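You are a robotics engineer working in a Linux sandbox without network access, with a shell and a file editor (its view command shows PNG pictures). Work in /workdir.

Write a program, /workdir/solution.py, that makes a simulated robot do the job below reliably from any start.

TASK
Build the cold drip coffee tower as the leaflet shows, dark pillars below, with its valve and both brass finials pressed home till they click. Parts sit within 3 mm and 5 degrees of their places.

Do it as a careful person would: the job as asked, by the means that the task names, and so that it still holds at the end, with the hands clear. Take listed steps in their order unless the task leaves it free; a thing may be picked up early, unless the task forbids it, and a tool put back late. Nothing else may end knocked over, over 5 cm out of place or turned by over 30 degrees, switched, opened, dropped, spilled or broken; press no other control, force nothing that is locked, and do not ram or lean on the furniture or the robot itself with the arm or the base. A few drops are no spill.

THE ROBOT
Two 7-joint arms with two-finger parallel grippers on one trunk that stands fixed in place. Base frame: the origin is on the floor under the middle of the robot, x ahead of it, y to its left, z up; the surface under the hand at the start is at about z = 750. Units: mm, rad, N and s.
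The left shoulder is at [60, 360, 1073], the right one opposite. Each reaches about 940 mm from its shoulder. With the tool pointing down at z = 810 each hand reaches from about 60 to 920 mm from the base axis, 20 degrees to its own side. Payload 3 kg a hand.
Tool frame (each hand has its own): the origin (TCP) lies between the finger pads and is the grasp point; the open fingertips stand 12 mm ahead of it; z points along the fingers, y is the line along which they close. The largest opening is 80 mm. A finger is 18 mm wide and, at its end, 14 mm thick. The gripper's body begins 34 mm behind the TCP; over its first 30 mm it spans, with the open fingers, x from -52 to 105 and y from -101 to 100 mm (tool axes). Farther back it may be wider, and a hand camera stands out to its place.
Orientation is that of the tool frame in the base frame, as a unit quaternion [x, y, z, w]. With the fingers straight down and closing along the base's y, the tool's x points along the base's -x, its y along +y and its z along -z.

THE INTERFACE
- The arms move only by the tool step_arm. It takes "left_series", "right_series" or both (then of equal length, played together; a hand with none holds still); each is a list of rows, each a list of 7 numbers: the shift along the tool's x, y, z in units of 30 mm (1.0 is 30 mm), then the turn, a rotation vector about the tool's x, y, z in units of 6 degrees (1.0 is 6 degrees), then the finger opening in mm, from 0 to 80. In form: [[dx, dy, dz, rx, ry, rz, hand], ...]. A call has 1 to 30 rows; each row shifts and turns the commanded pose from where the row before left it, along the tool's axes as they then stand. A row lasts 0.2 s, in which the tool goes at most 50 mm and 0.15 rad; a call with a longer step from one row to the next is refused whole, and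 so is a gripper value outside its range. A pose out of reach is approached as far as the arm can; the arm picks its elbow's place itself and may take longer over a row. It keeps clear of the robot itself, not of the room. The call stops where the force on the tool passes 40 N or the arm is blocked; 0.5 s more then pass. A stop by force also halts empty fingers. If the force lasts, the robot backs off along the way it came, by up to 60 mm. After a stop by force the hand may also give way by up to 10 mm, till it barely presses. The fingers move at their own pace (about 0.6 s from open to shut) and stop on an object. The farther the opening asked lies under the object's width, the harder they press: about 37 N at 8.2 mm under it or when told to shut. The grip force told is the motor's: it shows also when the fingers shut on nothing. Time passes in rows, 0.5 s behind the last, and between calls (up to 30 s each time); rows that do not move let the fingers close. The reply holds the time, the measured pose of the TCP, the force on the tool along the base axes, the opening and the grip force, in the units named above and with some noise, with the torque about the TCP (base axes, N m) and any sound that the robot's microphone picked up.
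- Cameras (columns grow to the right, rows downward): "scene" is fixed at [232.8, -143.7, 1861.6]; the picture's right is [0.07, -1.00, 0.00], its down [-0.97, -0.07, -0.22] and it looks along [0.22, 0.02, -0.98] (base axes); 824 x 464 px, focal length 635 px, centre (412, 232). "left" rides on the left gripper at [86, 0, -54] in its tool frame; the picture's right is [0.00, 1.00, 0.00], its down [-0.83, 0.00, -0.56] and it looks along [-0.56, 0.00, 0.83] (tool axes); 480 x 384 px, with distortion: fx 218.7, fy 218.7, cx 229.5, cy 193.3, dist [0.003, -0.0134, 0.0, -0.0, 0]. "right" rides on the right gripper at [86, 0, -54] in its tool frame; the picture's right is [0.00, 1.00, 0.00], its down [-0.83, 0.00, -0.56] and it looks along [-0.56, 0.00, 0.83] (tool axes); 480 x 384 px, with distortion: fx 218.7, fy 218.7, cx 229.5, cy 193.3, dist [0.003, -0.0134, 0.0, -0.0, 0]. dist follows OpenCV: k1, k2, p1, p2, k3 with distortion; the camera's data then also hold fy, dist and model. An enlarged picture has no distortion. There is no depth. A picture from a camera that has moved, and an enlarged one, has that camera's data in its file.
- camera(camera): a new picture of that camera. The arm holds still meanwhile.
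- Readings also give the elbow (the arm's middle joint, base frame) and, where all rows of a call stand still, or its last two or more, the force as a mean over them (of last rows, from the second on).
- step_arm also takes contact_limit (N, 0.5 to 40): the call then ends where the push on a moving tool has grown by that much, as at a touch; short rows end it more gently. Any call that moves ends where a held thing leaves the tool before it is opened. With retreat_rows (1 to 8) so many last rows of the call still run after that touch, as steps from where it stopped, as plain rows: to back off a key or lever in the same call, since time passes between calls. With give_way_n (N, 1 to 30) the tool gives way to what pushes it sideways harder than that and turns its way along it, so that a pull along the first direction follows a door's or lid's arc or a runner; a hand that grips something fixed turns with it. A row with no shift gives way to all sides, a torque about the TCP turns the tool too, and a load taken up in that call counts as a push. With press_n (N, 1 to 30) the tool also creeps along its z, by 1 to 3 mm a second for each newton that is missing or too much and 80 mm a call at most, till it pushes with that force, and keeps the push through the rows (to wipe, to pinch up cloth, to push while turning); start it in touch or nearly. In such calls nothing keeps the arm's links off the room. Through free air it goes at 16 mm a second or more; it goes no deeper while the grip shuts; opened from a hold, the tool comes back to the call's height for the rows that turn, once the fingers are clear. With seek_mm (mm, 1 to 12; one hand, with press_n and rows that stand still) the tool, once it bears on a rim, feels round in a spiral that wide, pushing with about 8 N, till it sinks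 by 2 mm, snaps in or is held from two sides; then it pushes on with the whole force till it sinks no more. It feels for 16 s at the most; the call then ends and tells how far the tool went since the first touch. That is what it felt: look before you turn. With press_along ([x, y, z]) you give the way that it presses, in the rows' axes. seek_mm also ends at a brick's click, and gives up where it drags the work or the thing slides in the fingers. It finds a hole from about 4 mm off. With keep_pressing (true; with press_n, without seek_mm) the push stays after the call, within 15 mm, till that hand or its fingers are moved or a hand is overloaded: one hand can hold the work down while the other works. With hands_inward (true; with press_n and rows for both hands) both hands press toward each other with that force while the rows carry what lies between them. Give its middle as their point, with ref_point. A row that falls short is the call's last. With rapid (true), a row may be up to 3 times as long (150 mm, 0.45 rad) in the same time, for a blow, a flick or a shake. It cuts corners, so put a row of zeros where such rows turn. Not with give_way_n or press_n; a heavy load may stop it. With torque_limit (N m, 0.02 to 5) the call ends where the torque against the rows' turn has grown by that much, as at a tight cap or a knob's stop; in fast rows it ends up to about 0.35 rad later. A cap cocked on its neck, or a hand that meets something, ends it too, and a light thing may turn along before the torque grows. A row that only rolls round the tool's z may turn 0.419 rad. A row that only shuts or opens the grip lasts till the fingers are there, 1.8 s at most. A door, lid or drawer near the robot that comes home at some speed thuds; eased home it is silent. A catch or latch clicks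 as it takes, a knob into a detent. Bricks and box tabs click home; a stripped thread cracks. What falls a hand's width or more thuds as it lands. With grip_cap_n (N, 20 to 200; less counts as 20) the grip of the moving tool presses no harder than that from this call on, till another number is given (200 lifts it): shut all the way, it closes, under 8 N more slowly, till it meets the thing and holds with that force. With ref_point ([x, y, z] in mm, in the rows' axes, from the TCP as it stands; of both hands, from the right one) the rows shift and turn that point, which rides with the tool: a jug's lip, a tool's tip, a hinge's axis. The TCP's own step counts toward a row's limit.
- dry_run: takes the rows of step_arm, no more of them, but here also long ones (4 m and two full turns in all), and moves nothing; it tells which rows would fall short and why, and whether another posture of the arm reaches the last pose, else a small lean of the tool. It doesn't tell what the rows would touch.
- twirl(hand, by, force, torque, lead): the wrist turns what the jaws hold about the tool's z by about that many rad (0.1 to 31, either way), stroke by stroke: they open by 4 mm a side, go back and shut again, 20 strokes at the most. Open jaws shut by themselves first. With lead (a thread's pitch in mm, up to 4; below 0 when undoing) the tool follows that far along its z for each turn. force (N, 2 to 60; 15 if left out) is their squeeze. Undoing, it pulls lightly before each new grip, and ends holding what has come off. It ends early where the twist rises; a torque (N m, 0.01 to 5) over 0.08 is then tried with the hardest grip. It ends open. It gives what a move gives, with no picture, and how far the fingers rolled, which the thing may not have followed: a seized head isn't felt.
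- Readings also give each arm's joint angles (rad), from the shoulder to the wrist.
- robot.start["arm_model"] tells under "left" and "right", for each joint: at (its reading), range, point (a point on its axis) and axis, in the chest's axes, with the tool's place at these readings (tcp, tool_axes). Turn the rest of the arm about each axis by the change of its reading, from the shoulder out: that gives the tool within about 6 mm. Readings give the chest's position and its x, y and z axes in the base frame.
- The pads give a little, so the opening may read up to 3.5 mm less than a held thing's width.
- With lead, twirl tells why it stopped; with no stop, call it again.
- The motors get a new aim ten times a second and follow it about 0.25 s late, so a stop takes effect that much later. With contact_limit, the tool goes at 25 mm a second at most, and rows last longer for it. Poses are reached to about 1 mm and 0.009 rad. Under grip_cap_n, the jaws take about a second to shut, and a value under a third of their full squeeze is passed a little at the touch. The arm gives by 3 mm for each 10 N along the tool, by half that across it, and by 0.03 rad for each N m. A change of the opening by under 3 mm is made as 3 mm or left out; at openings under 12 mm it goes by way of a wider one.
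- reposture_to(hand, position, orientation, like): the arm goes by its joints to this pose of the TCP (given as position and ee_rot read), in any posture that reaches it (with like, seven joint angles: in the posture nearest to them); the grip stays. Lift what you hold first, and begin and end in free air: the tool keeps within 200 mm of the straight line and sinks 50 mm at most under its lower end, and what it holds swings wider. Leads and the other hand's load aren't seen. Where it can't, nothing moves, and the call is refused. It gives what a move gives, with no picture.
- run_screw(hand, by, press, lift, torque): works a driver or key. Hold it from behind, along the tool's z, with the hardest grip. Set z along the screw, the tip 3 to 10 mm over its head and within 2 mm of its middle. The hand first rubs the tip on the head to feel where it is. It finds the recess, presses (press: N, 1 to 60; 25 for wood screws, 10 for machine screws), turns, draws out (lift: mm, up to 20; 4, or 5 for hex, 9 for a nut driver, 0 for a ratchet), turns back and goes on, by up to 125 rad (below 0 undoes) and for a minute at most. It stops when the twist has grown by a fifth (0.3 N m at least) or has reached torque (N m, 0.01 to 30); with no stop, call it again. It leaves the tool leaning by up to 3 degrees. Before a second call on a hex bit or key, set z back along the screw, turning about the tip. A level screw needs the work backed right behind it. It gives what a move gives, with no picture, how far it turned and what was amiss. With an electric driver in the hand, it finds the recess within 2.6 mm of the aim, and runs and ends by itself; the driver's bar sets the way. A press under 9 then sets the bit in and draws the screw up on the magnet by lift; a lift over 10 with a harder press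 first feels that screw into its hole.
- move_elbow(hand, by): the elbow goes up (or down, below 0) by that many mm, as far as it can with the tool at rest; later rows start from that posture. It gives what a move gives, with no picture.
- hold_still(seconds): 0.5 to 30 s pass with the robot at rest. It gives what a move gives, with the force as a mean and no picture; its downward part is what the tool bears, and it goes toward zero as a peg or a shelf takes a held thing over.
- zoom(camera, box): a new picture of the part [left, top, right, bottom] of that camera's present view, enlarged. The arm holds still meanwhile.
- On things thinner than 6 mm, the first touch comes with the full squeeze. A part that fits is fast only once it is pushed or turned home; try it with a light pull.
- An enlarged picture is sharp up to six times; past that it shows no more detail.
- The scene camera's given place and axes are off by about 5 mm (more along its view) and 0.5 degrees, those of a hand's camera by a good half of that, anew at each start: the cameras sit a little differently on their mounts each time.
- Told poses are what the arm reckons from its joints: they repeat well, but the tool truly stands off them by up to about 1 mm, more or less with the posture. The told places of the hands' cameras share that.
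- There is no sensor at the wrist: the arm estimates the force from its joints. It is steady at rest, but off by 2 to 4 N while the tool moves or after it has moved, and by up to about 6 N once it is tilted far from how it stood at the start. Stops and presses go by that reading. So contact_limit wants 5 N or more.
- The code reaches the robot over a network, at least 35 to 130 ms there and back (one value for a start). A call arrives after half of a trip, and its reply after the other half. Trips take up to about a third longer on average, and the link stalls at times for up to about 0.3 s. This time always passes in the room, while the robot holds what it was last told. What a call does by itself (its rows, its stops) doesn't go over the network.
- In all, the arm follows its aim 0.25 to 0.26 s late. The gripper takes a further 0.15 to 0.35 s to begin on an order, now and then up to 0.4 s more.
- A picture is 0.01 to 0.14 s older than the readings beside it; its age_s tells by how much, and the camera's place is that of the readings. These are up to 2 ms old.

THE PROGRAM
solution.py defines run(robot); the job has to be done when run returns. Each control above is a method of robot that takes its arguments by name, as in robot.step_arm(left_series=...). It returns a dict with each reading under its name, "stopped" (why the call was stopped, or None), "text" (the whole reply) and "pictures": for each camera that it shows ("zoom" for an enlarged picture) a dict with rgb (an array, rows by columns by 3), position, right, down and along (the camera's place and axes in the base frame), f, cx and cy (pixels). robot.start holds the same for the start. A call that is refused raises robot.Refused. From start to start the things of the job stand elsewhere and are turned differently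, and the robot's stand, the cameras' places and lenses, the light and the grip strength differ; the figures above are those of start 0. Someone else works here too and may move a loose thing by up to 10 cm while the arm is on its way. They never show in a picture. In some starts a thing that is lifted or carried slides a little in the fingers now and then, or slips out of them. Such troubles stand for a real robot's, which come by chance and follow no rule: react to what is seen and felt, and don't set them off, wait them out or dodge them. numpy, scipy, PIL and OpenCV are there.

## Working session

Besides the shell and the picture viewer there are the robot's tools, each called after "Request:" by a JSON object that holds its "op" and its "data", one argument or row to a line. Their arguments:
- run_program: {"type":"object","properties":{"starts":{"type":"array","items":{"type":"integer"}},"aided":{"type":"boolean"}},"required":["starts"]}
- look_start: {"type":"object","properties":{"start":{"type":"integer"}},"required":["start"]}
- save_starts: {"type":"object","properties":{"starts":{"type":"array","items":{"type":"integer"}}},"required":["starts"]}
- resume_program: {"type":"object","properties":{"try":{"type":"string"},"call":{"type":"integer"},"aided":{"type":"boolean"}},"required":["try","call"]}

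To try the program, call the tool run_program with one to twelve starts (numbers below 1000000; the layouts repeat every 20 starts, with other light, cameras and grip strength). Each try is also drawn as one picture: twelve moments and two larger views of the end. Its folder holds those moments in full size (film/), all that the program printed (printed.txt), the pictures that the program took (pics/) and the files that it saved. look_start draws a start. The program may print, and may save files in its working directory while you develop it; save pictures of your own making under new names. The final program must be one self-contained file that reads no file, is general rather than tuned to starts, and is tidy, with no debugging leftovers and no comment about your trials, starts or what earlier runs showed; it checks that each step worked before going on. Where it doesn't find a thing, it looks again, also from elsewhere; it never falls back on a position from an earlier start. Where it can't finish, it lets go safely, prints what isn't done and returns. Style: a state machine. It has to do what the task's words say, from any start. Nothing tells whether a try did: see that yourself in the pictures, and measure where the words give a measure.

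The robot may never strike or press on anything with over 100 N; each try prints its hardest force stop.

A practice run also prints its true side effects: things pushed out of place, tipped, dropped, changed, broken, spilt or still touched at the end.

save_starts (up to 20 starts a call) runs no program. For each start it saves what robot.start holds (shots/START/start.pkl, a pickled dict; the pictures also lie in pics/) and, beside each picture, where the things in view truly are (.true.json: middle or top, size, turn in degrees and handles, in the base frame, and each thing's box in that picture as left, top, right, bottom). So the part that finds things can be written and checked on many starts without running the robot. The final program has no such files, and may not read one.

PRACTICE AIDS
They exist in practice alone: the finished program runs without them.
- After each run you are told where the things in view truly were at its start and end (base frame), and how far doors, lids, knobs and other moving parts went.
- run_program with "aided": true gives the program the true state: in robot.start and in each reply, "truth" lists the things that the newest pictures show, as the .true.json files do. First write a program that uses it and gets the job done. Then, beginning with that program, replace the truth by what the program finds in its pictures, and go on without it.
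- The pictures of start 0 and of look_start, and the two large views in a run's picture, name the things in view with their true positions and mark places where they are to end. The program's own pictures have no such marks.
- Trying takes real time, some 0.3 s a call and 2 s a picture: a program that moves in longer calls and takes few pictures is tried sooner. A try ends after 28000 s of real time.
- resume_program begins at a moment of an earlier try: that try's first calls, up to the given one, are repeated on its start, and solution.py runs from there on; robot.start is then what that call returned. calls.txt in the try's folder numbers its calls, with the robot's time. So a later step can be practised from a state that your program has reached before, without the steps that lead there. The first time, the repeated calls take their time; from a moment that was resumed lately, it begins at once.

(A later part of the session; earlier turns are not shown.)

View /workdir/v/m2.png

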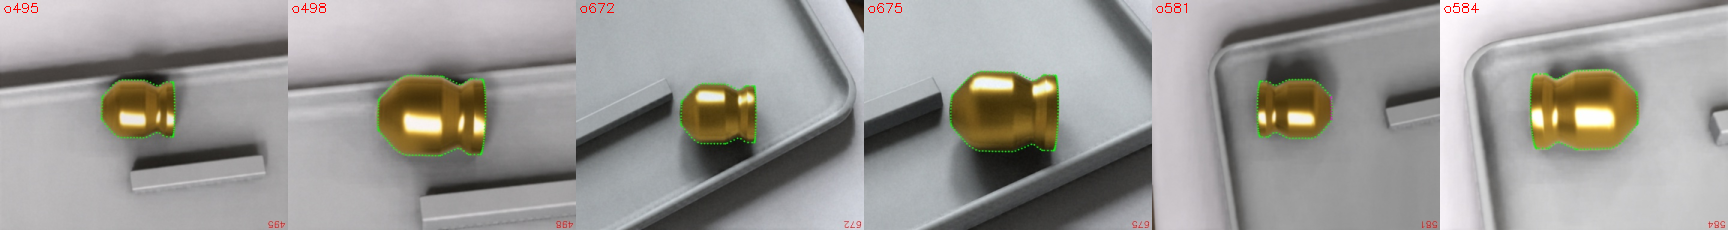

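```bash
cd /workdir && ls && cat build.sh && wc -l p_*.py
```

```text
bak
build.sh
dv.py
ed.py
hook.py
hook_drop.py
hookcfg.json
lp.py
m0.pkl
m0b.pkl
m10.pkl
mont.py
old_job.py
p_arm.py
p_dev.py
p_geo.py
p_job.py
p_kit.py
p_steps.py
p_vis.py
pics
resume.txt
runs
shots
sm.py
solution.py
start0
t1.py
t10.py
t11.py
t12.py
t13.py
t14.py
t15.py
t2.py
t3.py
t4.py
t5.py
t6.py
t7.py
t8.py
t9.py
tab.py
v
xlib.py
#!/bin/sh
# ./build.sh [dev]
cd /workdir
if [ "$1" = dev ]; then cat p_geo.py p_kit.py p_steps.py p_vis.py p_arm.py p_job.py p_dev.py > solution.py
else cat p_geo.py p_kit.py p_steps.py p_vis.py p_arm.py p_job.py | grep -v '#DEV' > solution.py; fi
python -c "import solution"
  211 p_arm.py
   60 p_dev.py
  260 p_geo.py
  696 p_job.py
   51 p_kit.py
   98 p_steps.py
  252 p_vis.py
 1628 total
```

```bash
cd /workdir && rm -f hook.py && cat p_geo.py p_kit.py p_steps.py
```

```text
from enum import Enum, auto
from itertools import product
from operator import itemgetter
from typing import NamedTuple

import cv2
import numpy as np
from scipy.spatial.transform import Rotation

UP = np.array([0.0, 0.0, 1.0])


# --------------------------------------------------------------------------
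# Frames
# --------------------------------------------------------------------------

def frame(place=(0, 0, 0), turn=(0, 0, 0)):
    """A 4x4 frame from a place and a rotation vector or matrix."""
    result = np.eye(4)
    turn = np.asarray(turn, float)
    result[:3, :3] = turn if turn.ndim == 2 else Rotation.from_rotvec(turn).as_matrix()
    result[:3, 3] = place
    return result


def inverse(pose):
    return frame(-pose[:3, :3].T @ pose[:3, 3], pose[:3, :3].T)


def carry(pose, points):
    return np.asarray(points, float) @ pose[:3, :3].T + pose[:3, 3]


def shifted(pose, by):
    return frame(by) @ pose


def turn_of(pose):
    return Rotation.from_matrix(pose[:3, :3]).as_rotvec()


def yaw_of(pose):
    return np.arctan2(pose[1, 0], pose[0, 0])


def tilt_of(pose):
    return np.degrees(np.arccos(np.clip(pose[2, 2], -1, 1)))


def unit(vectors):
    return vectors / np.maximum(np.linalg.norm(vectors, axis=-1, keepdims=True), 1e-9)


def yaws(*degrees):
    """Turns about the vertical, as rotation vectors."""
    return np.radians(degrees)[:, None] * UP


def wrapped(angle, period=2 * np.pi):
    return (angle + period / 2) % period - period / 2


# --------------------------------------------------------------------------
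# Solids: each tells its outline as seen from an eye, and what it hides
# --------------------------------------------------------------------------

def circle(radius, z, step, at=(0, 0)):
    count = int(np.clip(2 * np.pi * radius / step, 12, 120))
    angles = (np.arange(count) + 0.5) * 2 * np.pi / count
    out = np.stack([np.cos(angles), np.sin(angles), 0 * angles], 1)
    return out * radius + [at[0], at[1], z], np.cross(UP, out), out


def line(start, end, step):
    start, end = np.asarray(start, float), np.asarray(end, float)
    count = max(1, int(np.linalg.norm(end - start) / step))
    along = (np.arange(count)[:, None] + 0.5) / count
    return start + along * (end - start), np.tile(unit(end - start), (count, 1))


class Turned:
    """A turned solid. Its profile runs from the axis at the bottom outward and round to the top."""

    def __init__(self, stuff, profile, at=(0, 0)):
        self.stuff = stuff
        self.profile = np.array(profile, float)
        self.at = np.array([at[0], at[1], 0.0])
        self.run = np.diff(self.profile, axis=0)
        self.normals = unit(self.run[:, ::-1] * [1, -1])

    def outline(self, eye, step):
        """Yields points, tangents, the outward normals, and a weight."""
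        eye = eye - self.at
        for k in range(1, len(self.profile) - 1):
            radius, z = self.profile[k]
            before, after = self.normals[k - 1], self.normals[k]
            convex = before[0] * after[1] - before[1] * after[0] > 0
            points, tangents, out = circle(radius, z, step)
            facing = [np.sum((out * n[0] + UP * n[1]) * (eye - points), 1) > 0 for n in (before, after)]
            normals = unit(out * (before + after)[0] + UP * (before + after)[1])
            if convex:
                rim = facing[0] ^ facing[1]
                yield points[rim] + self.at, tangents[rim], normals[rim], 1.0
            if before @ after < 0.75 and convex:
                crease = facing[0] & facing[1]
                yield points[crease] + self.at, tangents[crease], normals[crease], 0.4
        reach, bearing = np.hypot(eye[0], eye[1]), np.arctan2(eye[1], eye[0])
        for low, high, normal in zip(self.profile, self.profile[1:], self.normals):
            if normal[0] < 0.3 or np.linalg.norm(high - low) < 2:
                continue
            cosine = (normal @ low - normal[1] * eye[2]) / max(normal[0] * reach, 1e-6)
            if abs(cosine) < 1:
                for angle in bearing + np.arccos(cosine) * np.array([-1, 1]):
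                    out = np.array([np.cos(angle), np.sin(angle), 0])
                    points, tangents = line(out * low[0] + UP * low[1], out * high[0] + UP * high[1], step)
                    yield points + self.at, tangents, np.tile(out * normal[0] + UP * normal[1], (len(points), 1)), 1.0

    def hides(self, points, eye):
        start, way = points - self.at, eye - points
        hidden = np.zeros(len(points), bool)
        flat_way, flat_start = np.sum(way[:, :2] ** 2, 1), np.sum(start[:, :2] ** 2, 1)
        mixed = np.sum(way[:, :2] * start[:, :2], 1)
        with np.errstate(all="ignore"):
            for (r0, z0), (r1, z1) in zip(self.profile, self.profile[1:]):
                if z0 == z1:
                    t = (z0 - start[:, 2]) / way[:, 2]
                    radius = np.sqrt(flat_start + 2 * mixed * t + flat_way * t * t)
                    hidden |= (t > 0) & (t < 1) & ((radius - r0) * (radius - r1) <= 0)
                    continue
                slope = (r1 - r0) / (z1 - z0)
                here, rate = r0 + slope * (start[:, 2] - z0), slope * way[:, 2]
                a, b, c = flat_way - rate ** 2, mixed - here * rate, flat_start - here ** 2
                for sign in (-1, 1):
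                    t = (-b + sign * np.sqrt(b * b - a * c)) / a
                    z = start[:, 2] + t * way[:, 2]
                    hidden |= (t > 0) & (t < 1) & ((z - z0) * (z - z1) <= 0)
        return hidden

    def skin(self, step):
        """Yields points of the surface with their normals."""
        for low, high, normal in zip(self.profile, self.profile[1:], self.normals):
            if np.linalg.norm(high - low) > 2:
                for radius, z in line(low, high, step)[0]:
                    points, _, out = circle(radius, z, step)
                    yield points + self.at, out * normal[0] + UP * normal[1]


class Board:
    """A block with upright round holes, given as (x, radius)."""

    def __init__(self, stuff, low, high, holes=()):
        self.stuff, self.holes = stuff, holes
        self.low, self.high = np.array(low, float), np.array(high, float)

    def outline(self, eye, step):
        ends = np.array([self.low, self.high])
        for axis in range(3):
            one, two = (axis + 1) % 3, (axis + 2) % 3
            for i, j in ((0, 0), (0, 1), (1, 0), (1, 1)):
                edge, normal = ends.copy(), np.zeros(3)
                edge[:, one], edge[:, two] = ends[i, one], ends[j, two]
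                normal[one], normal[two] = 2 * i - 1, 2 * j - 1
                faces = int(np.sum(normal * (eye - edge[0]) > 0))
                if faces:
                    points, tangents = line(*edge, 2 * step)
                    yield points, tangents, np.tile(unit(normal), (len(points), 1)), 1.0 if faces == 1 else 0.4
        for x, radius in self.holes:
            for z, side in ((self.low[2], -1), (self.high[2], 1)):
                points, tangents, out = circle(radius, z, step, (x, 0))
                yield points, tangents, unit(UP * side - out), 1.0

    def hides(self, points, eye):
        way = eye - points
        way[np.abs(way) < 1e-9] = 1e-9
        cuts = np.stack([(self.low - points) / way, (self.high - points) / way])
        enter, leave = np.maximum(cuts.min(0).max(1), 0), np.minimum(cuts.max(0).min(1), 1)
        hidden = enter < leave
        for x, radius in self.holes:
            inside = [np.linalg.norm((points + way * t[:, None])[:, :2] - [x, 0], axis=1) < radius
                      for t in (enter, leave)]
            hidden &= ~(inside[0] & inside[1])
        return hidden

    def skin(self, step):
        x, y = np.meshgrid(*(np.arange(self.low[k] + 3, self.high[k] - 2, 2 * step) for k in (0, 1)))
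        solid = np.ones(x.shape, bool)
        for at, radius in self.holes:
            solid &= np.hypot(x - at, y) > radius + 2
        for z, side in ((self.low[2], -1), (self.high[2], 1)):
            points = np.stack([x[solid], y[solid], np.full(solid.sum(), z)], 1)
            yield points, np.tile(UP * side, (len(points), 1))


class Bands:
    """The painted bands of a clear glass, given as (radius, lower edge, upper edge)."""

    def __init__(self, stuff, bands):
        self.stuff, self.bands = stuff, bands

    def outline(self, eye, step):
        for radius, low, high in self.bands:
            for z, side in ((low, -1), (high, 1)):
                points, tangents, out = circle(radius, z, 1.5 * step)
                broad = np.abs(np.sum(out * unit(eye - points), 1)) > 0.15
                yield points[broad], tangents[broad], np.tile(UP * side, (broad.sum(), 1)), 1.0

    def hides(self, points, eye):
        return np.zeros(len(points), bool)

    def skin(self, step):
        for radius, low, high in self.bands:
            if high - low > 2:
                points, _, out = circle(radius, (low + high) / 2, step)
                yield points, out


class Shape:
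    """A part, made of solids, with its origin in the middle of its underside. Clear glass shows no outline."""

    def __init__(self, *solids):
        self.solids = [solid for solid in solids if solid.stuff != "glass"]
        self.bulk = np.concatenate([points for solid in solids for points, _ in solid.skin(4)])
        self.middle, self.length = UP * self.bulk[:, 2].mean(), np.ptp(self.bulk, axis=0).max()

    def on_side(self, propped):
        """The pose in which the shape lies over the origin with its top toward x, and one end propped up by so much."""
        poses = [frame(turn=(0, tilt, 0)) @ frame(-self.middle) for tilt in np.radians(np.arange(80, 101))]
        pose = max(poses, key=lambda pose: carry(pose, self.bulk)[:, 2].min())
        pose = frame(turn=(0, propped / self.length, 0)) @ pose
        return shifted(pose, -UP * carry(pose, self.bulk)[:, 2].min())

    def turned(self, pose, turns):
        """The pose turned about the shape's middle by each of these rotation vectors."""
        middle = carry(pose, self.middle)
        return [frame(middle, turn) @ frame(-middle) @ pose for turn in turns]

    def hides(self, pose, points, eye):
        back = inverse(pose)
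        points, eye = carry(back, points), carry(back, eye)
        return np.any([solid.hides(points, eye) for solid in self.solids], 0)

    def outline(self, pose, eye, step, others=()):
        """The visible edges: points, tangents, outward normals, weights and stuffs."""
        own_eye = carry(inverse(pose), eye)
        pieces = [(*piece, solid.stuff) for solid in self.solids for piece in solid.outline(own_eye, step)]
        points, tangents, normals = (np.concatenate([p[k] for p in pieces]) @ pose[:3, :3].T for k in range(3))
        points += pose[:3, 3]
        weights, stuffs = (np.concatenate([np.full(len(p[0]), p[k]) for p in pieces]) for k in (3, 4))
        seen = np.ones(len(points), bool)
        for shape, place in ((self, pose), *others):
            seen &= ~shape.hides(place, points + 0.15 * normals, eye)
        return points[seen], tangents[seen], normals[seen], weights[seen], stuffs[seen]

    def face(self, pose, eye):
        """The points on the surface of the main solid that the eye sees."""
        pieces = list(self.solids[0].skin(2))
        points = carry(pose, np.concatenate([p[0] for p in pieces]))
        normals = np.concatenate([p[1] for p in pieces]) @ pose[:3, :3].T
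        facing = np.sum(normals * unit(eye - points), 1) > 0.3
        return points[facing & ~self.hides(pose, points + 0.3 * normals, eye)]


# --------------------------------------------------------------------------
# The kit (mm)
# --------------------------------------------------------------------------

PEG_X = 62.0

# How each stuff stands out from a grey ground, as logarithms: brightness, red over green, green over blue.
COLOURS = {
    "wood": ((-1.4, 0.1, 0.0), (-0.25, 0.45, 0.4)),
    "pale": ((-0.5, -0.02, 0.13), (0.15, 0.25, 0.45)),
    "brass": ((-1.0, 0.05, 0.5), (0.1, 0.45, 1.5)),
    "white": ((-0.2, -0.06, -0.06), (0.5, 0.06, 0.08)),
    "steel": ((-0.75, -0.06, -0.06), (0.2, 0.06, 0.08)),
    "black": ((-1.8, -0.08, -0.08), (-0.85, 0.08, 0.08)),
    "blue": ((-1.0, -0.3, -0.35), (-0.2, -0.03, -0.05)),
    "paint": ((-1.2, 0.0, 0.0), (-0.15, 0.35, 0.25)),
}


def peg(low, high, x=0.0):
    return Turned("brass", [(3.9, low), (3.9, high - 1.15), (2.75, high), (0, high)], (x, 0))


def pillar(stuff, length):
    return Shape(Turned(stuff, [(0, 0), (11, 0), (11, 9), (9.5, 12), (9.5, length - 12), (11, length - 9),
                                (11, length), (0, length)]), peg(length, length + 24))


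FOOT = Shape(Board("wood", (-87.7, -55.7, 3), (87.7, 55.7, 15)),
             Turned("brass", [(33, 15), (33, 22), (31, 22), (29.5, 20.3), (29.5, 15)]),
             peg(15, 32, -PEG_X), peg(15, 32, PEG_X))
DECK = Shape(Board("wood", (-76, -28.5, 0), (76, 28.5, 10), [(-PEG_X, 4.4), (0, 21.5), (PEG_X, 4.4)]))
DARK = pillar("wood", 92)
PALE = pillar("pale", 72)
CARAFE = Shape(Bands("paint", [(29.1, 14.2, 15.8), (29.1, 26.2, 27.8), (29.1, 38.2, 39.8), (23.1, 60.3, 63.3)]),
               Turned("glass", [(29, 0), (29, 48), (23, 56), (23, 64)]))
CYLINDER = Shape(Bands("paint", [(21.1, 3, 6), (25.1, 14.4, 17.6), (21.1, 52.1, 55.1)]),
                 Turned("glass", [(21, 0), (21, 14), (25, 14), (25, 18), (21, 18), (21, 56)]))
TANK = Shape(Bands("blue", [(31.1, 30.2, 31.8), (31.1, 40.2, 41.8), (31.1, 50.2, 51.8), (31.1, 58.2, 61.3)]),
             Turned("brass", [(0, 3), (7.9, 3), (7.9, 18), (6, 18), (3.8, 15.5), (3.8, 4), (0, 4)]),
             Turned("glass", [(21, 0), (21, 14), (31, 14), (31, 62)]))
CATCHER = Shape(Turned("black", [(4.7, 0), (19, 0), (19, 7), (25, 7), (25, 16), (22, 16), (4.7, 2), (4.7, 0)]))
FILTER = Shape(Turned("steel", [(0, 0), (18, 0), (18, 40), (21, 40), (21, 49), (16.6, 49), (16.6, 2), (0, 2)]))
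SPREADER = Shape(Turned("white", [(0, 0), (15.5, 0), (15.5, 7), (21, 7), (21, 16), (18, 16), (18, 7),
                                  (14.1, 7), (14.1, 2), (0, 2)]))
FINIAL = Shape(Turned("brass", [(0, 0), (10, 0), (10, 3), (8.3, 5.5), (10.5, 10.5), (10.5, 20), (9, 22.6),
                                (4.2, 27), (0, 27)]))
VALVE = Shape(Turned("brass", [(0, 0), (3.45, 0), (3.45, 66), (6.9, 66), (7.85, 67), (7.85, 85), (6.85, 86), (0, 86)]))
COVER = Shape(Turned("wood", [(8.6, 0), (27, 0), (27, 7), (31, 7), (31, 10), (14, 13), (14, 23), (8.6, 23), (8.6, 0)]))


class Kind(NamedTuple):
    """A sort of part, and how the fingers take it: at what height, over what width, how far off its middle.

    A part that can fall over has a side_hold, for when it lies. rest is how high over the table it waits."""
    name: str
    shape: Shape
    hold: float
    width: float
    side_hold: float = None
    aside: float = 0.0
    rest: float = 4.0


class Step(NamedTuple):
    """A step of the leaflet: where the part sits over the foot, how far it goes in, and which steps guide it."""
    kind: Kind
    x: float
    z: float
    depth: float
    guides: tuple = ()
    clicks: bool = False


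foot = Kind("foot", FOOT, 0, 0, rest=0)
carafe = Kind("carafe", CARAFE, 32.5, 58, 32.5)
catcher = Kind("drip catcher", CATCHER, 20.5, 50)
dark = Kind("dark pillar", DARK, 90, 22, 82)
deck = Kind("deck", DECK, 13, 56.3, aside=47.9, rest=11)
cylinder = Kind("brew cylinder", CYLINDER, 44, 42, 44)
sieve = Kind("coffee filter", FILTER, 53.5, 42, 47)
spreader = Kind("drip spreader", SPREADER, 20.5, 42)
pale = Kind("pale pillar", PALE, 70, 22, 63)
finial = Kind("finial", FINIAL, 21, 21, 18.5)
tank = Kind("water tank", TANK, 52, 62, 48)
valve = Kind("valve", VALVE, 79, 15.7, 77)
cover = Kind("tank cover", COVER, 26, 28)
BOARDS = foot, deck

STEPS = (
    Step(foot, 0, 0, 0),
    Step(carafe, 0, 15.7, 7),
    Step(catcher, 0, 72.7, 7, (1,)),
    Step(dark, PEG_X, 15.7, 17),
    Step(dark, -PEG_X, 15.7, 17),
    Step(deck, 0, 108, 24, (3, 4)),
    Step(cylinder, 0, 104, 14),
    Step(sieve, 0, 120, 40, (6,)),
    Step(spreader, 0, 162, 7, (7,)),
    Step(pale, PEG_X, 118, 14, (3,)),
    Step(pale, -PEG_X, 118, 14, (4,)),
    Step(deck, 0, 190.5, 24, (9, 10)),
    Step(finial, PEG_X, 200.5, 14, (9,), clicks=True),
    Step(finial, -PEG_X, 200.5, 14, (10,), clicks=True),
    Step(tank, 0, 186.5, 14),
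    Step(valve, 0, 189.8, 14.7, (14,), clicks=True),
    Step(cover, 0, 241.2, 35, (14, 15)),
)


class Part:
    """A part of the kit, with its pose as last seen."""

    def __init__(self, kind, pose):
        self.kind, self.shape, self.pose = kind, kind.shape, pose

    def seen_at(self, pose):
        """Takes a new pose. How a lying part is rolled cannot be seen, so its y axis is kept level."""
        self.pose = pose
        if self.lies:
            axis = pose[:3, 2]
            across = unit(np.cross(UP, axis))
            self.pose = frame(self.place, np.column_stack([np.cross(across, axis), across, axis]))

    @property
    def place(self):
        return self.pose[:3, 3]

    @property
    def middle(self):
        return carry(self.pose, self.shape.middle)

    @property
    def lies(self):
        return tilt_of(self.pose) > 25

    @property
    def bulk(self):
        return carry(self.pose, self.shape.bulk)

    def clashes(self, other):
        """Whether one of the two stands within the other, seen from above."""
        gaps = [np.linalg.norm(a.bulk[:, :2] - b.middle[:2], axis=1).min() for a, b in ((self, other), (other, self))]
        return min(gaps) < 6 or np.linalg.norm((self.middle - other.middle)[:2]) < 20

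    def hides(self, other, eye):
        return self.shape.hides(self.pose, other.middle[None], eye)[0]
```

```bash
cd /workdir && cat p_vis.py p_arm.py
```

```text
# --------------------------------------------------------------------------
# Seeing: the outlines of the kit's shapes are matched to the edges in pictures
# --------------------------------------------------------------------------

class View:
    """A picture with the frame of the camera that took it."""

    def __init__(self, picture, mount):
        left, _, right = np.linalg.svd(np.stack([picture[k] for k in ("right", "down", "along")], 1))
        self.told = frame(picture["position"], left @ right)
        self.remount(mount)
        self.f = picture["f"]
        self.centre = np.array([picture["cx"], picture["cy"]]) - 0.5
        self.rgb = cv2.GaussianBlur(picture["rgb"].astype(np.float32), (0, 0), 0.8)
        self.size = np.array(self.rgb.shape[1::-1])
        red, green, blue = np.moveaxis(self.rgb, 2, 0)
        self.tones = np.dstack([red + green + blue + 45, 3.5 * (green - blue), 3.5 * (red - green)])

    def remount(self, mount):
        self.pose = self.told @ mount
        self.eye = self.pose[:3, 3]

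    def local(self, points):
        return (points - self.eye) @ self.pose[:3, :3]

    def project(self, points):
        local = self.local(points)
        return local[..., :2] / np.maximum(local[..., 2:], 1) * self.f + self.centre

    def shows(self, pixels, margin=3):
        return np.all((pixels >= margin) & (pixels <= self.size - 1 - margin), -1)

    def grain(self, point):
        """The width of a pixel at this point."""
        return max(self.local(point)[2], 20) / self.f

    def colour(self, points):
        """The typical colour at these points, as logarithms: brightness, red over green, green over blue."""
        pixels = self.project(points)
        columns, rows = pixels[self.shows(pixels)].round().astype(int).T
        if len(rows) < 5:
            return np.full(3, np.nan)
        red, green, blue = np.log(np.median(self.rgb[rows, columns], 0) + 8)
        return np.array([green, red - green, green - blue])

    def across(self, points, tangents):
        """Where edges lie in the picture, and the directions square to them."""
        pixels = self.project(points)
        return pixels, unit(self.project(points + 0.1 * tangents) - pixels)[:, ::-1] * [1, -1]

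    def find_edges(self, points, tangents, reach):
        """For each model edge: how far off (mm) the picture's edge is, its strength, and the way it lies."""
        pixels, normals = self.across(points, tangents)
        local = self.local(points)
        ways = np.column_stack([normals, -np.sum(normals * local[:, :2], 1) / local[:, 2]]) @ self.pose[:3, :3].T
        grain = local[:, 2] / self.f
        span = int(np.clip(reach / np.median(grain), 2, 40)) + 3
        steps = np.arange(-span, span + 1)
        lines = pixels[:, None] + steps[:, None] * normals[:, None]
        along = 1.5 * normals[:, None, ::-1] * [1, -1]
        tones = sum(cv2.remap(self.tones, (lines + k * along).astype(np.float32), None, cv2.INTER_LINEAR,
                              borderMode=cv2.BORDER_REPLICATE) for k in (-1, 0, 1)) / 3
        slope = np.linalg.norm(tones[:, 2:] - tones[:, :-2], axis=2)
        before, here, after = slope[:, :-2], slope[:, 1:-1], slope[:, 2:]
        contrast = here / tones[:, 2:-2, 0]
        near = np.exp(-0.5 * (steps[2:-2] / (0.7 * (span - 2))) ** 2)
        merit = np.where((here >= before) & (here > after), np.sqrt(contrast) * near, 0)
        best = np.arange(len(points)), merit.argmax(1)
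        bend = np.minimum(before[best] - 2 * here[best] + after[best], -1e-9)
        offset = steps[2:-2][best[1]] + np.clip(0.5 * (before[best] - after[best]) / bend, -0.5, 0.5)
        strength = np.where(merit[best] > 0, contrast[best], 0)
        return offset * grain, np.clip((strength - 0.02) / 0.06, 0, 1), ways


def stitch(tiles):
    """One picture from three by three enlarged ones."""
    f = tiles[4]["f"]
    size = np.array(tiles[4]["rgb"].shape[1::-1])
    centre = np.array([tiles[4]["cx"], tiles[4]["cy"]]) + size
    canvas = np.zeros((3 * size[1], 3 * size[0], 3), np.uint8)
    for tile in tiles:
        scale = f / tile["f"]
        shift = centre - 0.5 - scale * (np.array([tile["cx"], tile["cy"]]) - 0.5)
        warp = np.column_stack([scale * np.eye(2), shift])
        covered = cv2.warpAffine(np.ones(size[::-1], np.uint8), warp, canvas.shape[1::-1], flags=cv2.INTER_NEAREST)
        warped = cv2.warpAffine(tile["rgb"], warp, canvas.shape[1::-1], borderMode=cv2.BORDER_REPLICATE)
        canvas[covered > 0] = warped[covered > 0]
    return {**tiles[4], "rgb": canvas, "cx": centre[0], "cy": centre[1]}


def edge_matches(view, shape, pose, reach, others=()):
    """Points of the outline, the ways square to it, the offsets to the picture's edges, weights, and the fit."""
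    grain = view.grain(pose[:3, 3])
    points, tangents, _, weights, _ = shape.outline(pose, view.eye, max(0.8, 5 * grain), others)
    shown = view.shows(view.project(points), 5)
    if shown.sum() < 12:
        return np.zeros((0, 3)), np.zeros((0, 3)), np.zeros(0), np.zeros(0), 0.0
    points, tangents, weights = points[shown], tangents[shown], weights[shown]
    offsets, strength, ways = view.find_edges(points, tangents, reach)
    close = strength / (1 + (offsets / (0.25 + grain)) ** 4)
    trust = weights * strength / (1 + (offsets / (0.35 * reach + 0.5 * grain)) ** 2)
    return points, ways, offsets, trust, float(np.average(close, weights=weights))


def settle(views, shape, pose, slack, others=(), reaches=(2.5, 1.5, 1.0, 0.6, 0.6), prior=None, axes=np.eye(3)):
    """Moves a shape till its outline lies on the pictures' edges; returns its pose and how well it fits (0..1).

    slack tells how far it may be from the prior pose: three shifts (mm) and three turns (rad) along the axes."""
    prior = pose if prior is None else prior
    both = np.kron(np.eye(2), axes)
    stiffness = both @ np.diag(1 / np.maximum(slack, 1e-4) ** 2) @ both.T
    fit = 0.0
    for reach in reaches:
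        strayed = np.r_[pose[:3, 3] - prior[:3, 3], turn_of(pose @ inverse(prior))]
        matrix, pull, fits = stiffness.copy(), -stiffness @ strayed, []
        for view in views:
            points, ways, offsets, trust, fit = edge_matches(view, shape, pose, reach, others)
            rows = np.hstack([ways, np.cross(points - pose[:3, 3], ways)])
            matrix += 4 * rows.T @ (rows * trust[:, None])
            pull += 4 * rows.T @ (trust * offsets)
            fits.append(fit)
        step, fit = np.linalg.solve(matrix, pull), float(np.mean(fits))
        pose = frame(pose[:3, 3] + step[:3], frame(turn=step[3:])[:3, :3] @ pose[:3, :3])
    return pose, fit


def edge_maps(view, blur):
    """How clearly an edge of each of eight directions passes by each pixel."""
    tones = cv2.GaussianBlur(view.tones, (0, 0), 0.7)
    dx, dy = (cv2.Sobel(tones, cv2.CV_32F, k, 1 - k) / (4 * tones[..., :1]) for k in (1, 0))
    xx, xy, yy = np.sum(dx * dx, 2), np.sum(dx * dy, 2), np.sum(dy * dy, 2)
    power = np.sqrt(xx + yy)
    angle = 0.5 * np.arctan2(2 * xy, xx - yy)
    clear = np.clip((power - 0.02) / 0.08, 0, 1) * (power / (cv2.dilate(power, np.ones((3, 3))) + 1e-6)) ** 4
    size = 2 * int(round(blur)) + 1
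    spread = cv2.getStructuringElement(cv2.MORPH_ELLIPSE, (size, size))
    maps = []
    for k in range(8):
        aligned = clear * np.cos(angle - k * np.pi / 8) ** 8
        maps.append(cv2.GaussianBlur(cv2.dilate(aligned.astype(np.float32), spread), (0, 0), 0.3 + 0.5 * blur))
    maps = np.array(maps)
    return maps - 0.7 * cv2.GaussianBlur(maps.mean(0), (0, 0), 3 + 2 * blur)


def sweep(view, maps, shape, pose, shifts, others=(), most=160):
    """How well the shape's outline meets edges when it is moved by each of the shifts."""
    step = max(2.0, 4 * view.grain(pose[:3, 3]))
    points, tangents, _, weights, _ = shape.outline(pose, view.eye, step, others)
    if len(points) < 8:
        return np.zeros(len(shifts))
    keep = np.linspace(0, len(points) - 1, min(most, len(points))).astype(int)
    points, weights = points[keep], weights[keep]
    normals = view.across(points, tangents[keep])[1]
    bins = np.round(np.arctan2(normals[:, 1], normals[:, 0]) * 8 / np.pi).astype(int) % 8
    pixels = view.project(points + shifts[:, None])
    shown = view.shows(pixels)
    columns, rows = np.moveaxis(np.clip(pixels + 0.5, 0, view.size - 1).astype(int), 2, 0)
    return (maps[bins, rows, columns] * shown) @ weights / np.maximum(shown @ weights, 0.7 * weights.sum())


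def grid(reach, step, axes=np.eye(3)[:2]):
    """Shifts within a square, along two axes."""
    ticks = np.arange(-np.floor(reach / step), np.floor(reach / step) + 1) * step
    return np.stack(np.meshgrid(ticks, ticks), -1).reshape(-1, 2) @ axes


def locate(view, shape, poses, shifts, step, others=()):
    """The pose, among these poses moved by these shifts, whose outline meets the most edges."""
    maps = edge_maps(view, 0.6 * step / view.grain(poses[0][:3, 3]))
    scores = np.array([sweep(view, maps, shape, pose, shifts, others) for pose in poses])
    which, shift = np.unravel_index(scores.argmax(), scores.shape)
    return shifted(poses[which], shifts[shift])


def match(view, shape, poses, reach, slack, others=()):
    """Finds a shape that is within reach of one of the poses, at that height; returns its pose and its fit."""
    step = max(0.7, reach / 25, view.grain(poses[0][:3, 3]))
    return settle([view], shape, locate(view, shape, poses, grid(reach, step), step, others), slack, others)


def match_deep(view, shape, poses, slack, others=()):
    """As match, for a shape that may also be nearer to the camera or farther from it."""
    nearer = unit(view.eye - poses[0][:3, 3])
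    return max((match(view, shape, [shifted(pose, nearer * depth) for pose in poses], 16, slack, others)
                for depth in range(-16, 17, 4)), key=itemgetter(1))


def match_tilted(view, shape, pose, slack, others=()):
    """As match_deep, for a shape that may also be tilted."""
    def swayed(start, by):
        return [start, *shape.turned(start, circle(by, 0, max(9, by / 3))[0] / shape.length)]

    found = [match(view, shape, swayed(pose, by), 16, slack, others) for by in range(8, 81, 8)]
    found.append(match_deep(view, shape, swayed(pose, 8), slack, others))
    best = max(found, key=itemgetter(1))
    return max(best, match_deep(view, shape, swayed(best[0], 5), slack, others), key=itemgetter(1))


def calibrate(views, shape, seen, level):
    """Finds how the camera truly sits on its mount, from where its views show a shape that stands on the table.

    Returns the shape's true pose, the mount, and how well the worst view fits them."""
    pose, mount = frame((*seen[0][:2, 3], level), UP * yaw_of(seen[0])), np.eye(4)
    stiffness = 1 / np.array([50, 50, 0.5, 0.003, 0.003, 1, 4, 4, 6, 0.01, 0.01, 0.01]) ** 2
    for reach in (1.0, 1.5, 1.0, 0.6, 0.6):
        strayed = np.r_[0, 0, pose[2, 3] - level, np.cross(UP, pose[:3, 2])[:2], 0, mount[:3, 3], turn_of(mount)]
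        matrix, pull, fits = np.diag(stiffness), -stiffness * strayed, []
        for view, start in zip(views, seen):
            points, ways, offsets, trust, fit = edge_matches(view, shape, start, reach)
            offsets = offsets + np.sum(ways * (points - carry(pose @ inverse(start), points)), 1)
            own = ways @ view.pose[:3, :3]
            rows = np.hstack([ways, np.cross(points - pose[:3, 3], ways), -own, -np.cross(view.local(points), own)])
            matrix += rows.T @ (rows * trust[:, None])
            pull += rows.T @ (trust * offsets)
            fits.append(fit)
        step = np.linalg.solve(matrix, pull)
        pose = frame(pose[:3, 3] + step[:3], frame(turn=step[3:6])[:3, :3] @ pose[:3, :3])
        mount = mount @ frame(step[6:9], step[9:])
        for view in views:
            view.remount(mount)
        seen = [settle([view], shape, pose, [1, 1, 1, 0.002, 0.002, 0.002])[0] for view in views]
    return pose, mount, min(fits)


def likeness(view, shape, pose):
    """How well the colour at this pose suits the shape (0..1)."""
    bulk, middle = carry(pose, shape.bulk), carry(pose, shape.middle)
    ground = circle(np.linalg.norm((bulk - middle)[:, :2], axis=1).max() + 10, bulk[:, 2].min(), 3, middle)[0]
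    colour = view.colour(shape.face(pose, view.eye)) - view.colour(ground)
    off = (colour - np.clip(colour, *COLOURS[shape.solids[0].stuff])) / [0.3, 0.15, 0.2]
    return float(np.nan_to_num(1 / (1 + off @ off)))


def scan(view, shape, stances, cells, cell, maps):
    """The likeliest poses of a shape that rests in one of the stances in one of the square cells, with their merits."""
    shifts, peaks = grid(cell / 2, cell / 32), []
    for place in cells:
        poses = [shifted(stance, place) for stance in stances]
        scores = np.array([sweep(view, maps, shape, pose, shifts, most=100) for pose in poses])
        for _ in range(2):
            which, shift = np.unravel_index(scores.argmax(), scores.shape)
            peaks.append((scores[which, shift], shifted(poses[which], shifts[shift])))
            scores[:, np.linalg.norm(shifts - shifts[shift], axis=1) < 25] = 0
    tried = []
    for _, pose in sorted(peaks, key=lambda peak: -peak[0]):
        if len(tried) < 10 and all(np.linalg.norm(pose[:3, 3] - place) > 12 for place in tried):
            tried.append(pose[:3, 3])
            found, fit = settle([view], shape, pose, [9, 9, 4, 0, 0, 0.1], reaches=(4, 2.5, 1.5, 1.0, 1.0))
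            sight = carry(found, shape.middle) - view.eye
            yield fit * likeness(view, shape, found), shifted(found, sight * (pose - found)[2, 3] / sight[2])


# --------------------------------------------------------------------------
# The arms
# --------------------------------------------------------------------------

WRIST_BACK, WRIST_SIDE = 207.0, 88.0
NEAREST_WRIST, FARTHEST_WRIST = 234.0, 715.0
FARTHEST_ACROSS, OTHER_ARM_LEVEL = 310.0, 960.0
MOST_WINDING = 1.7
FINGERTIP, PALM = 12.0, -34.0
GIVE = 0.55  # mm that the commanded pose runs ahead for each newton of a press

# The gripper's body, box, camera and wrist, as blocks in the tool frame, and their outermost corners.
BODY = np.array([((-21, -102, -150), (21, 102, PALM)), ((-52, -18, -85), (-20, 18, -38)),
                 ((20, -14, -100), (105, 14, -35)), ((-46, -46, -250), (46, 46, -100))])
BODY_CORNERS = np.array([(0, -102, PALM), (0, 102, PALM), (-52, 0, -38), (105, 0, -35), (-46, 0, -150)])
FINGER_CORNERS = np.array([(-9, 0, FINGERTIP), (9, 0, FINGERTIP)])


class Halted(Exception):
    """A move through free air was stopped."""


def attitude(yaw, lean=0.0):
    """The tool's axes with the fingers down, turned about the vertical and with the wrist leaning that way."""
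    return Rotation.from_euler("ZY", [yaw, np.pi + lean]).as_matrix()


def heading(tool):
    return np.arctan2(-tool[0, 1], tool[1, 1])


def finger_blocks(opening):
    blocks = []
    for side in (-1, 1):
        for half, inner, outer, back, front in ((9, 0, 14, -5, FINGERTIP), (10, 9, 21, -12, -5), (11, 9, 27, PALM, -12)):
            low, high = sorted(side * (opening / 2 + np.array([inner, outer])))
            blocks.append(((-half, low, back), (half, high, front)))
    return np.array(blocks, float)


def lowest(tool, corners):
    return carry(tool, corners)[:, 2].min()


def raised(tool, level, load=0.0):
    """The pose, raised till the gripper and a load that hangs so far under the grasp point are over the level."""
    bottom = min(lowest(tool, BODY_CORNERS), lowest(tool, FINGER_CORNERS), tool[2, 3] - load)
    return shifted(tool, UP * max(0, level - bottom))


def clearance(tool, blocks, points):
    """How near blocks of the gripper come to the points on their way straight down to this pose."""
    points = points[np.linalg.norm(points[:, :2] - tool[:2, 3], axis=1) < 240]
    swept = np.concatenate([points - UP * rise for rise in range(0, 240, 20)])
    local = carry(inverse(tool), swept[swept[:, 2] > tool[2, 3] - 80])
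    gaps = [np.maximum(np.maximum(low - local, local - high), 0) for low, high in blocks]
    return np.sqrt(min(np.sum(gap * gap, 1).min(initial=1e4) for gap in gaps))


class Hand:
    """One arm, with its gripper and its camera."""

    def __init__(self, robot, side):
        self.robot, self.side = robot, side
        self.sign = 1 if side == "left" else -1
        self.shoulder = np.add(robot.start["chest position"], robot.start["arm_model"][side]["point"][0])
        self.clicked = False
        self.note(robot.start)
        self.plain_joints = self.joints
        self.aim, self.opening = self.pose, 80.0
        self.lens = robot.start["pictures"][side]
        self.size = np.array(self.lens["rgb"].shape[1::-1])
        self.mount = np.eye(4)
        self.camera = inverse(self.pose) @ View(self.lens, self.mount).told

    def note(self, reply):
        self.pose = frame(reply[self.side + "_position"], Rotation.from_quat(reply[self.side + "_ee_rot"]).as_matrix())
        self.force = np.array(reply[self.side + "_force"])
        self.width, self.joints = reply[self.side + "_width"], reply[self.side + "_joint angles"]
        sounds = " ".join(line for line in reply["text"].splitlines() if line.startswith("heard"))
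        self.clicked = self.clicked or "snap" in sounds or "click" in sounds

    def bearing(self, tool):
        way = tool[:3, 3] - self.shoulder
        return np.arctan2(way[1], way[0])

    def twist(self, tool):
        """How far the last joint is turned from the middle of its range."""
        return wrapped(heading(tool) - self.bearing(tool) + self.sign * np.pi / 4)

    def reaches(self, tool):
        """Whether the arm gets to this pose in its plain posture, and clear of the other arm at its rest."""
        flange = tool[:3, 3] - WRIST_BACK * tool[:3, 2]
        toward = self.shoulder - flange
        wrist = flange + WRIST_SIDE * unit(toward - (toward @ tool[:3, 2]) * tool[:3, 2])
        across = max(-self.sign * tool[1, 3], -self.sign * flange[1]) + np.clip(tool[2, 3] - OTHER_ARM_LEVEL, 0, 100)
        return (NEAREST_WRIST < np.linalg.norm(wrist - self.shoulder) < FARTHEST_WRIST
                and abs(self.twist(tool)) < 2.5 and across < FARTHEST_ACROSS)

    def between(self, start, end, pace):
        """Poses on the straight line to the end; the wrist turns the way that stays within its range."""
        spin = self.twist(end) - self.twist(start) + self.bearing(end) - self.bearing(start)
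        rest = turn_of(frame(turn=-UP * spin) @ end @ inverse(start))
        way = end[:3, 3] - start[:3, 3]
        count = int(np.ceil(max(np.linalg.norm(way) / pace, (abs(spin) + np.linalg.norm(rest)) / 0.12, 1)))
        for share in np.arange(1, count + 1) / count:
            turn = frame(turn=UP * spin * share) @ frame(turn=rest * share) @ start
            yield frame(start[:3, 3] + way * share, turn[:3, :3])

    def serves(self, tool, above):
        """Whether the arm reaches all the way between a pose and one above it."""
        return all(self.reaches(pose) for pose in np.linspace(tool, above, 5))

    def row(self, step=np.eye(4)):
        return [*map(float, np.r_[step[:3, 3] / 30, np.degrees(turn_of(step)) / 6, self.opening])]

    def send(self, rows, **options):
        reply = self.robot.step_arm(**{self.side + "_series": rows}, **options)
        self.note(reply)
        return reply["stopped"]

    def go(self, *targets, pace=40.0, **options):
        """Moves through the targets by so many mm a row; returns why it was stopped, or None."""
        path = [self.aim]
        for target in targets:
            if len(path) == 1 or not np.allclose(path[-1], target):
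                path += self.between(path[-1], target, pace)
        for first in range(0, len(path) - 1, 30):
            leg = path[first:first + 31]
            stopped = self.send([self.row(inverse(a) @ b) for a, b in zip(leg, leg[1:])], **options)
            strayed = inverse(leg[-1]) @ self.pose
            if stopped or np.linalg.norm(strayed[:3, 3]) > 9 or np.linalg.norm(turn_of(strayed)) > 0.06:
                log('   STRAYED', strayed[:3, 3], turn_of(strayed), self.force, self.pose[:3, 3]) if not stopped else 0  #DEV
                self.aim = self.pose
                return stopped or "the arm fell short"
        self.aim = path[-1] @ frame(0.3 * strayed[:3, 3], 0.3 * turn_of(strayed)) if pace > 20 else path[-1]
        return None

    def move(self, *targets, **options):
        """A move that should meet nothing."""
        stopped = self.go(*targets, **options)
        if stopped:
            raise Halted(stopped)

    def travel(self, target, level, load=0.0):
        """Rises over a level, crosses, and comes down to the target."""
        corners = [raised(pose, level, load) for pose in (self.aim, target)]
        way = inverse(self.aim) @ target
        direct = np.linalg.norm((target - self.aim)[:2, 3]) < 10 and np.linalg.norm(turn_of(way)) < 0.2
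        self.move(*([] if direct else corners), target, pace=35)

    def descend(self, target, level, load=0.0):
        """As travel, but comes down slowly and stops at a touch."""
        self.travel(raised(target, level, load), level, load)
        self.move(target, pace=10, contact_limit=12)

    def unwind(self, level):
        """Brings an arm whose shoulder has wound up back to its plain posture, high over the table."""
        if max(abs(self.joints[0]), abs(self.joints[2])) > MOST_WINDING:
            log('UNWIND', self.joints)  #DEV
            place = [540.0, self.sign * 340.0, 1200.0]
            self.travel(frame(place, attitude(0)), level)
            self.note(self.robot.reposture_to(hand=self.side, position=place, orientation=[0.0, 1.0, 0.0, 0.0],
                                              like=self.plain_joints))
            self.aim = self.pose
            log('UNWOUND', self.joints, self.pose[:3, 3])  #DEV

    def settle_aim(self):
        """Takes the measured place as the commanded one; right whenever the tool is free of load."""
        self.aim = frame(self.pose[:3, 3], self.aim[:3, :3])

    def grip(self, opening):
        self.opening = float(np.clip(opening, 0, 80))
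        self.send([self.row()])

    def press(self, force):
        """Presses straight down, and takes the load off again."""
        down = -UP @ self.pose[:3, :3]
        if not self.send([self.row()] * 10, press_n=force, press_along=[float(v) for v in down]):
            self.send([self.row(frame(-down * GIVE * max(self.force[2], 0) / 3))] * 3)
        self.aim = self.pose

    def fingers(self):
        """The fingers as a shape with its pose, for what they hide."""
        return Shape(*(Board("finger", *block) for block in finger_blocks(self.width))), self.pose

    def zoom(self, corner, size):
        box = [int(round(edge)) for edge in (*corner, *(corner + size))]
        return self.robot.zoom(camera=self.side, box=box)["pictures"]["zoom"]

    def view_of(self, picture):
        view = View(picture, self.mount)
        self.pose = view.told @ inverse(self.camera)
        return view

    def look(self, points, margin):
        """An enlarged picture of the points, with so many mm round them."""
        local = carry(inverse(self.pose @ self.camera @ self.mount), points)
        depth = np.maximum(local[:, 2:], 30)
        pixels = local[:, :2] / depth * self.lens["f"] + [self.lens["cx"], self.lens["cy"]]
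        border = margin * self.lens["f"] / depth
        low, high = np.clip((pixels - border).min(0), 0, self.size), np.clip((pixels + border).max(0), 0, self.size)
        size = self.size * max(1 / 6, *((high - low) / self.size))
        return self.view_of(self.zoom(np.clip((low + high - size) / 2, 0, self.size - size), size))

    def panorama(self):
        """The whole view, three times enlarged, put together from nine pictures."""
        tiles = [self.zoom(self.size * [column, row] / 3, self.size / 3) for row in range(3) for column in range(3)]
        return self.view_of(stitch(tiles))
```

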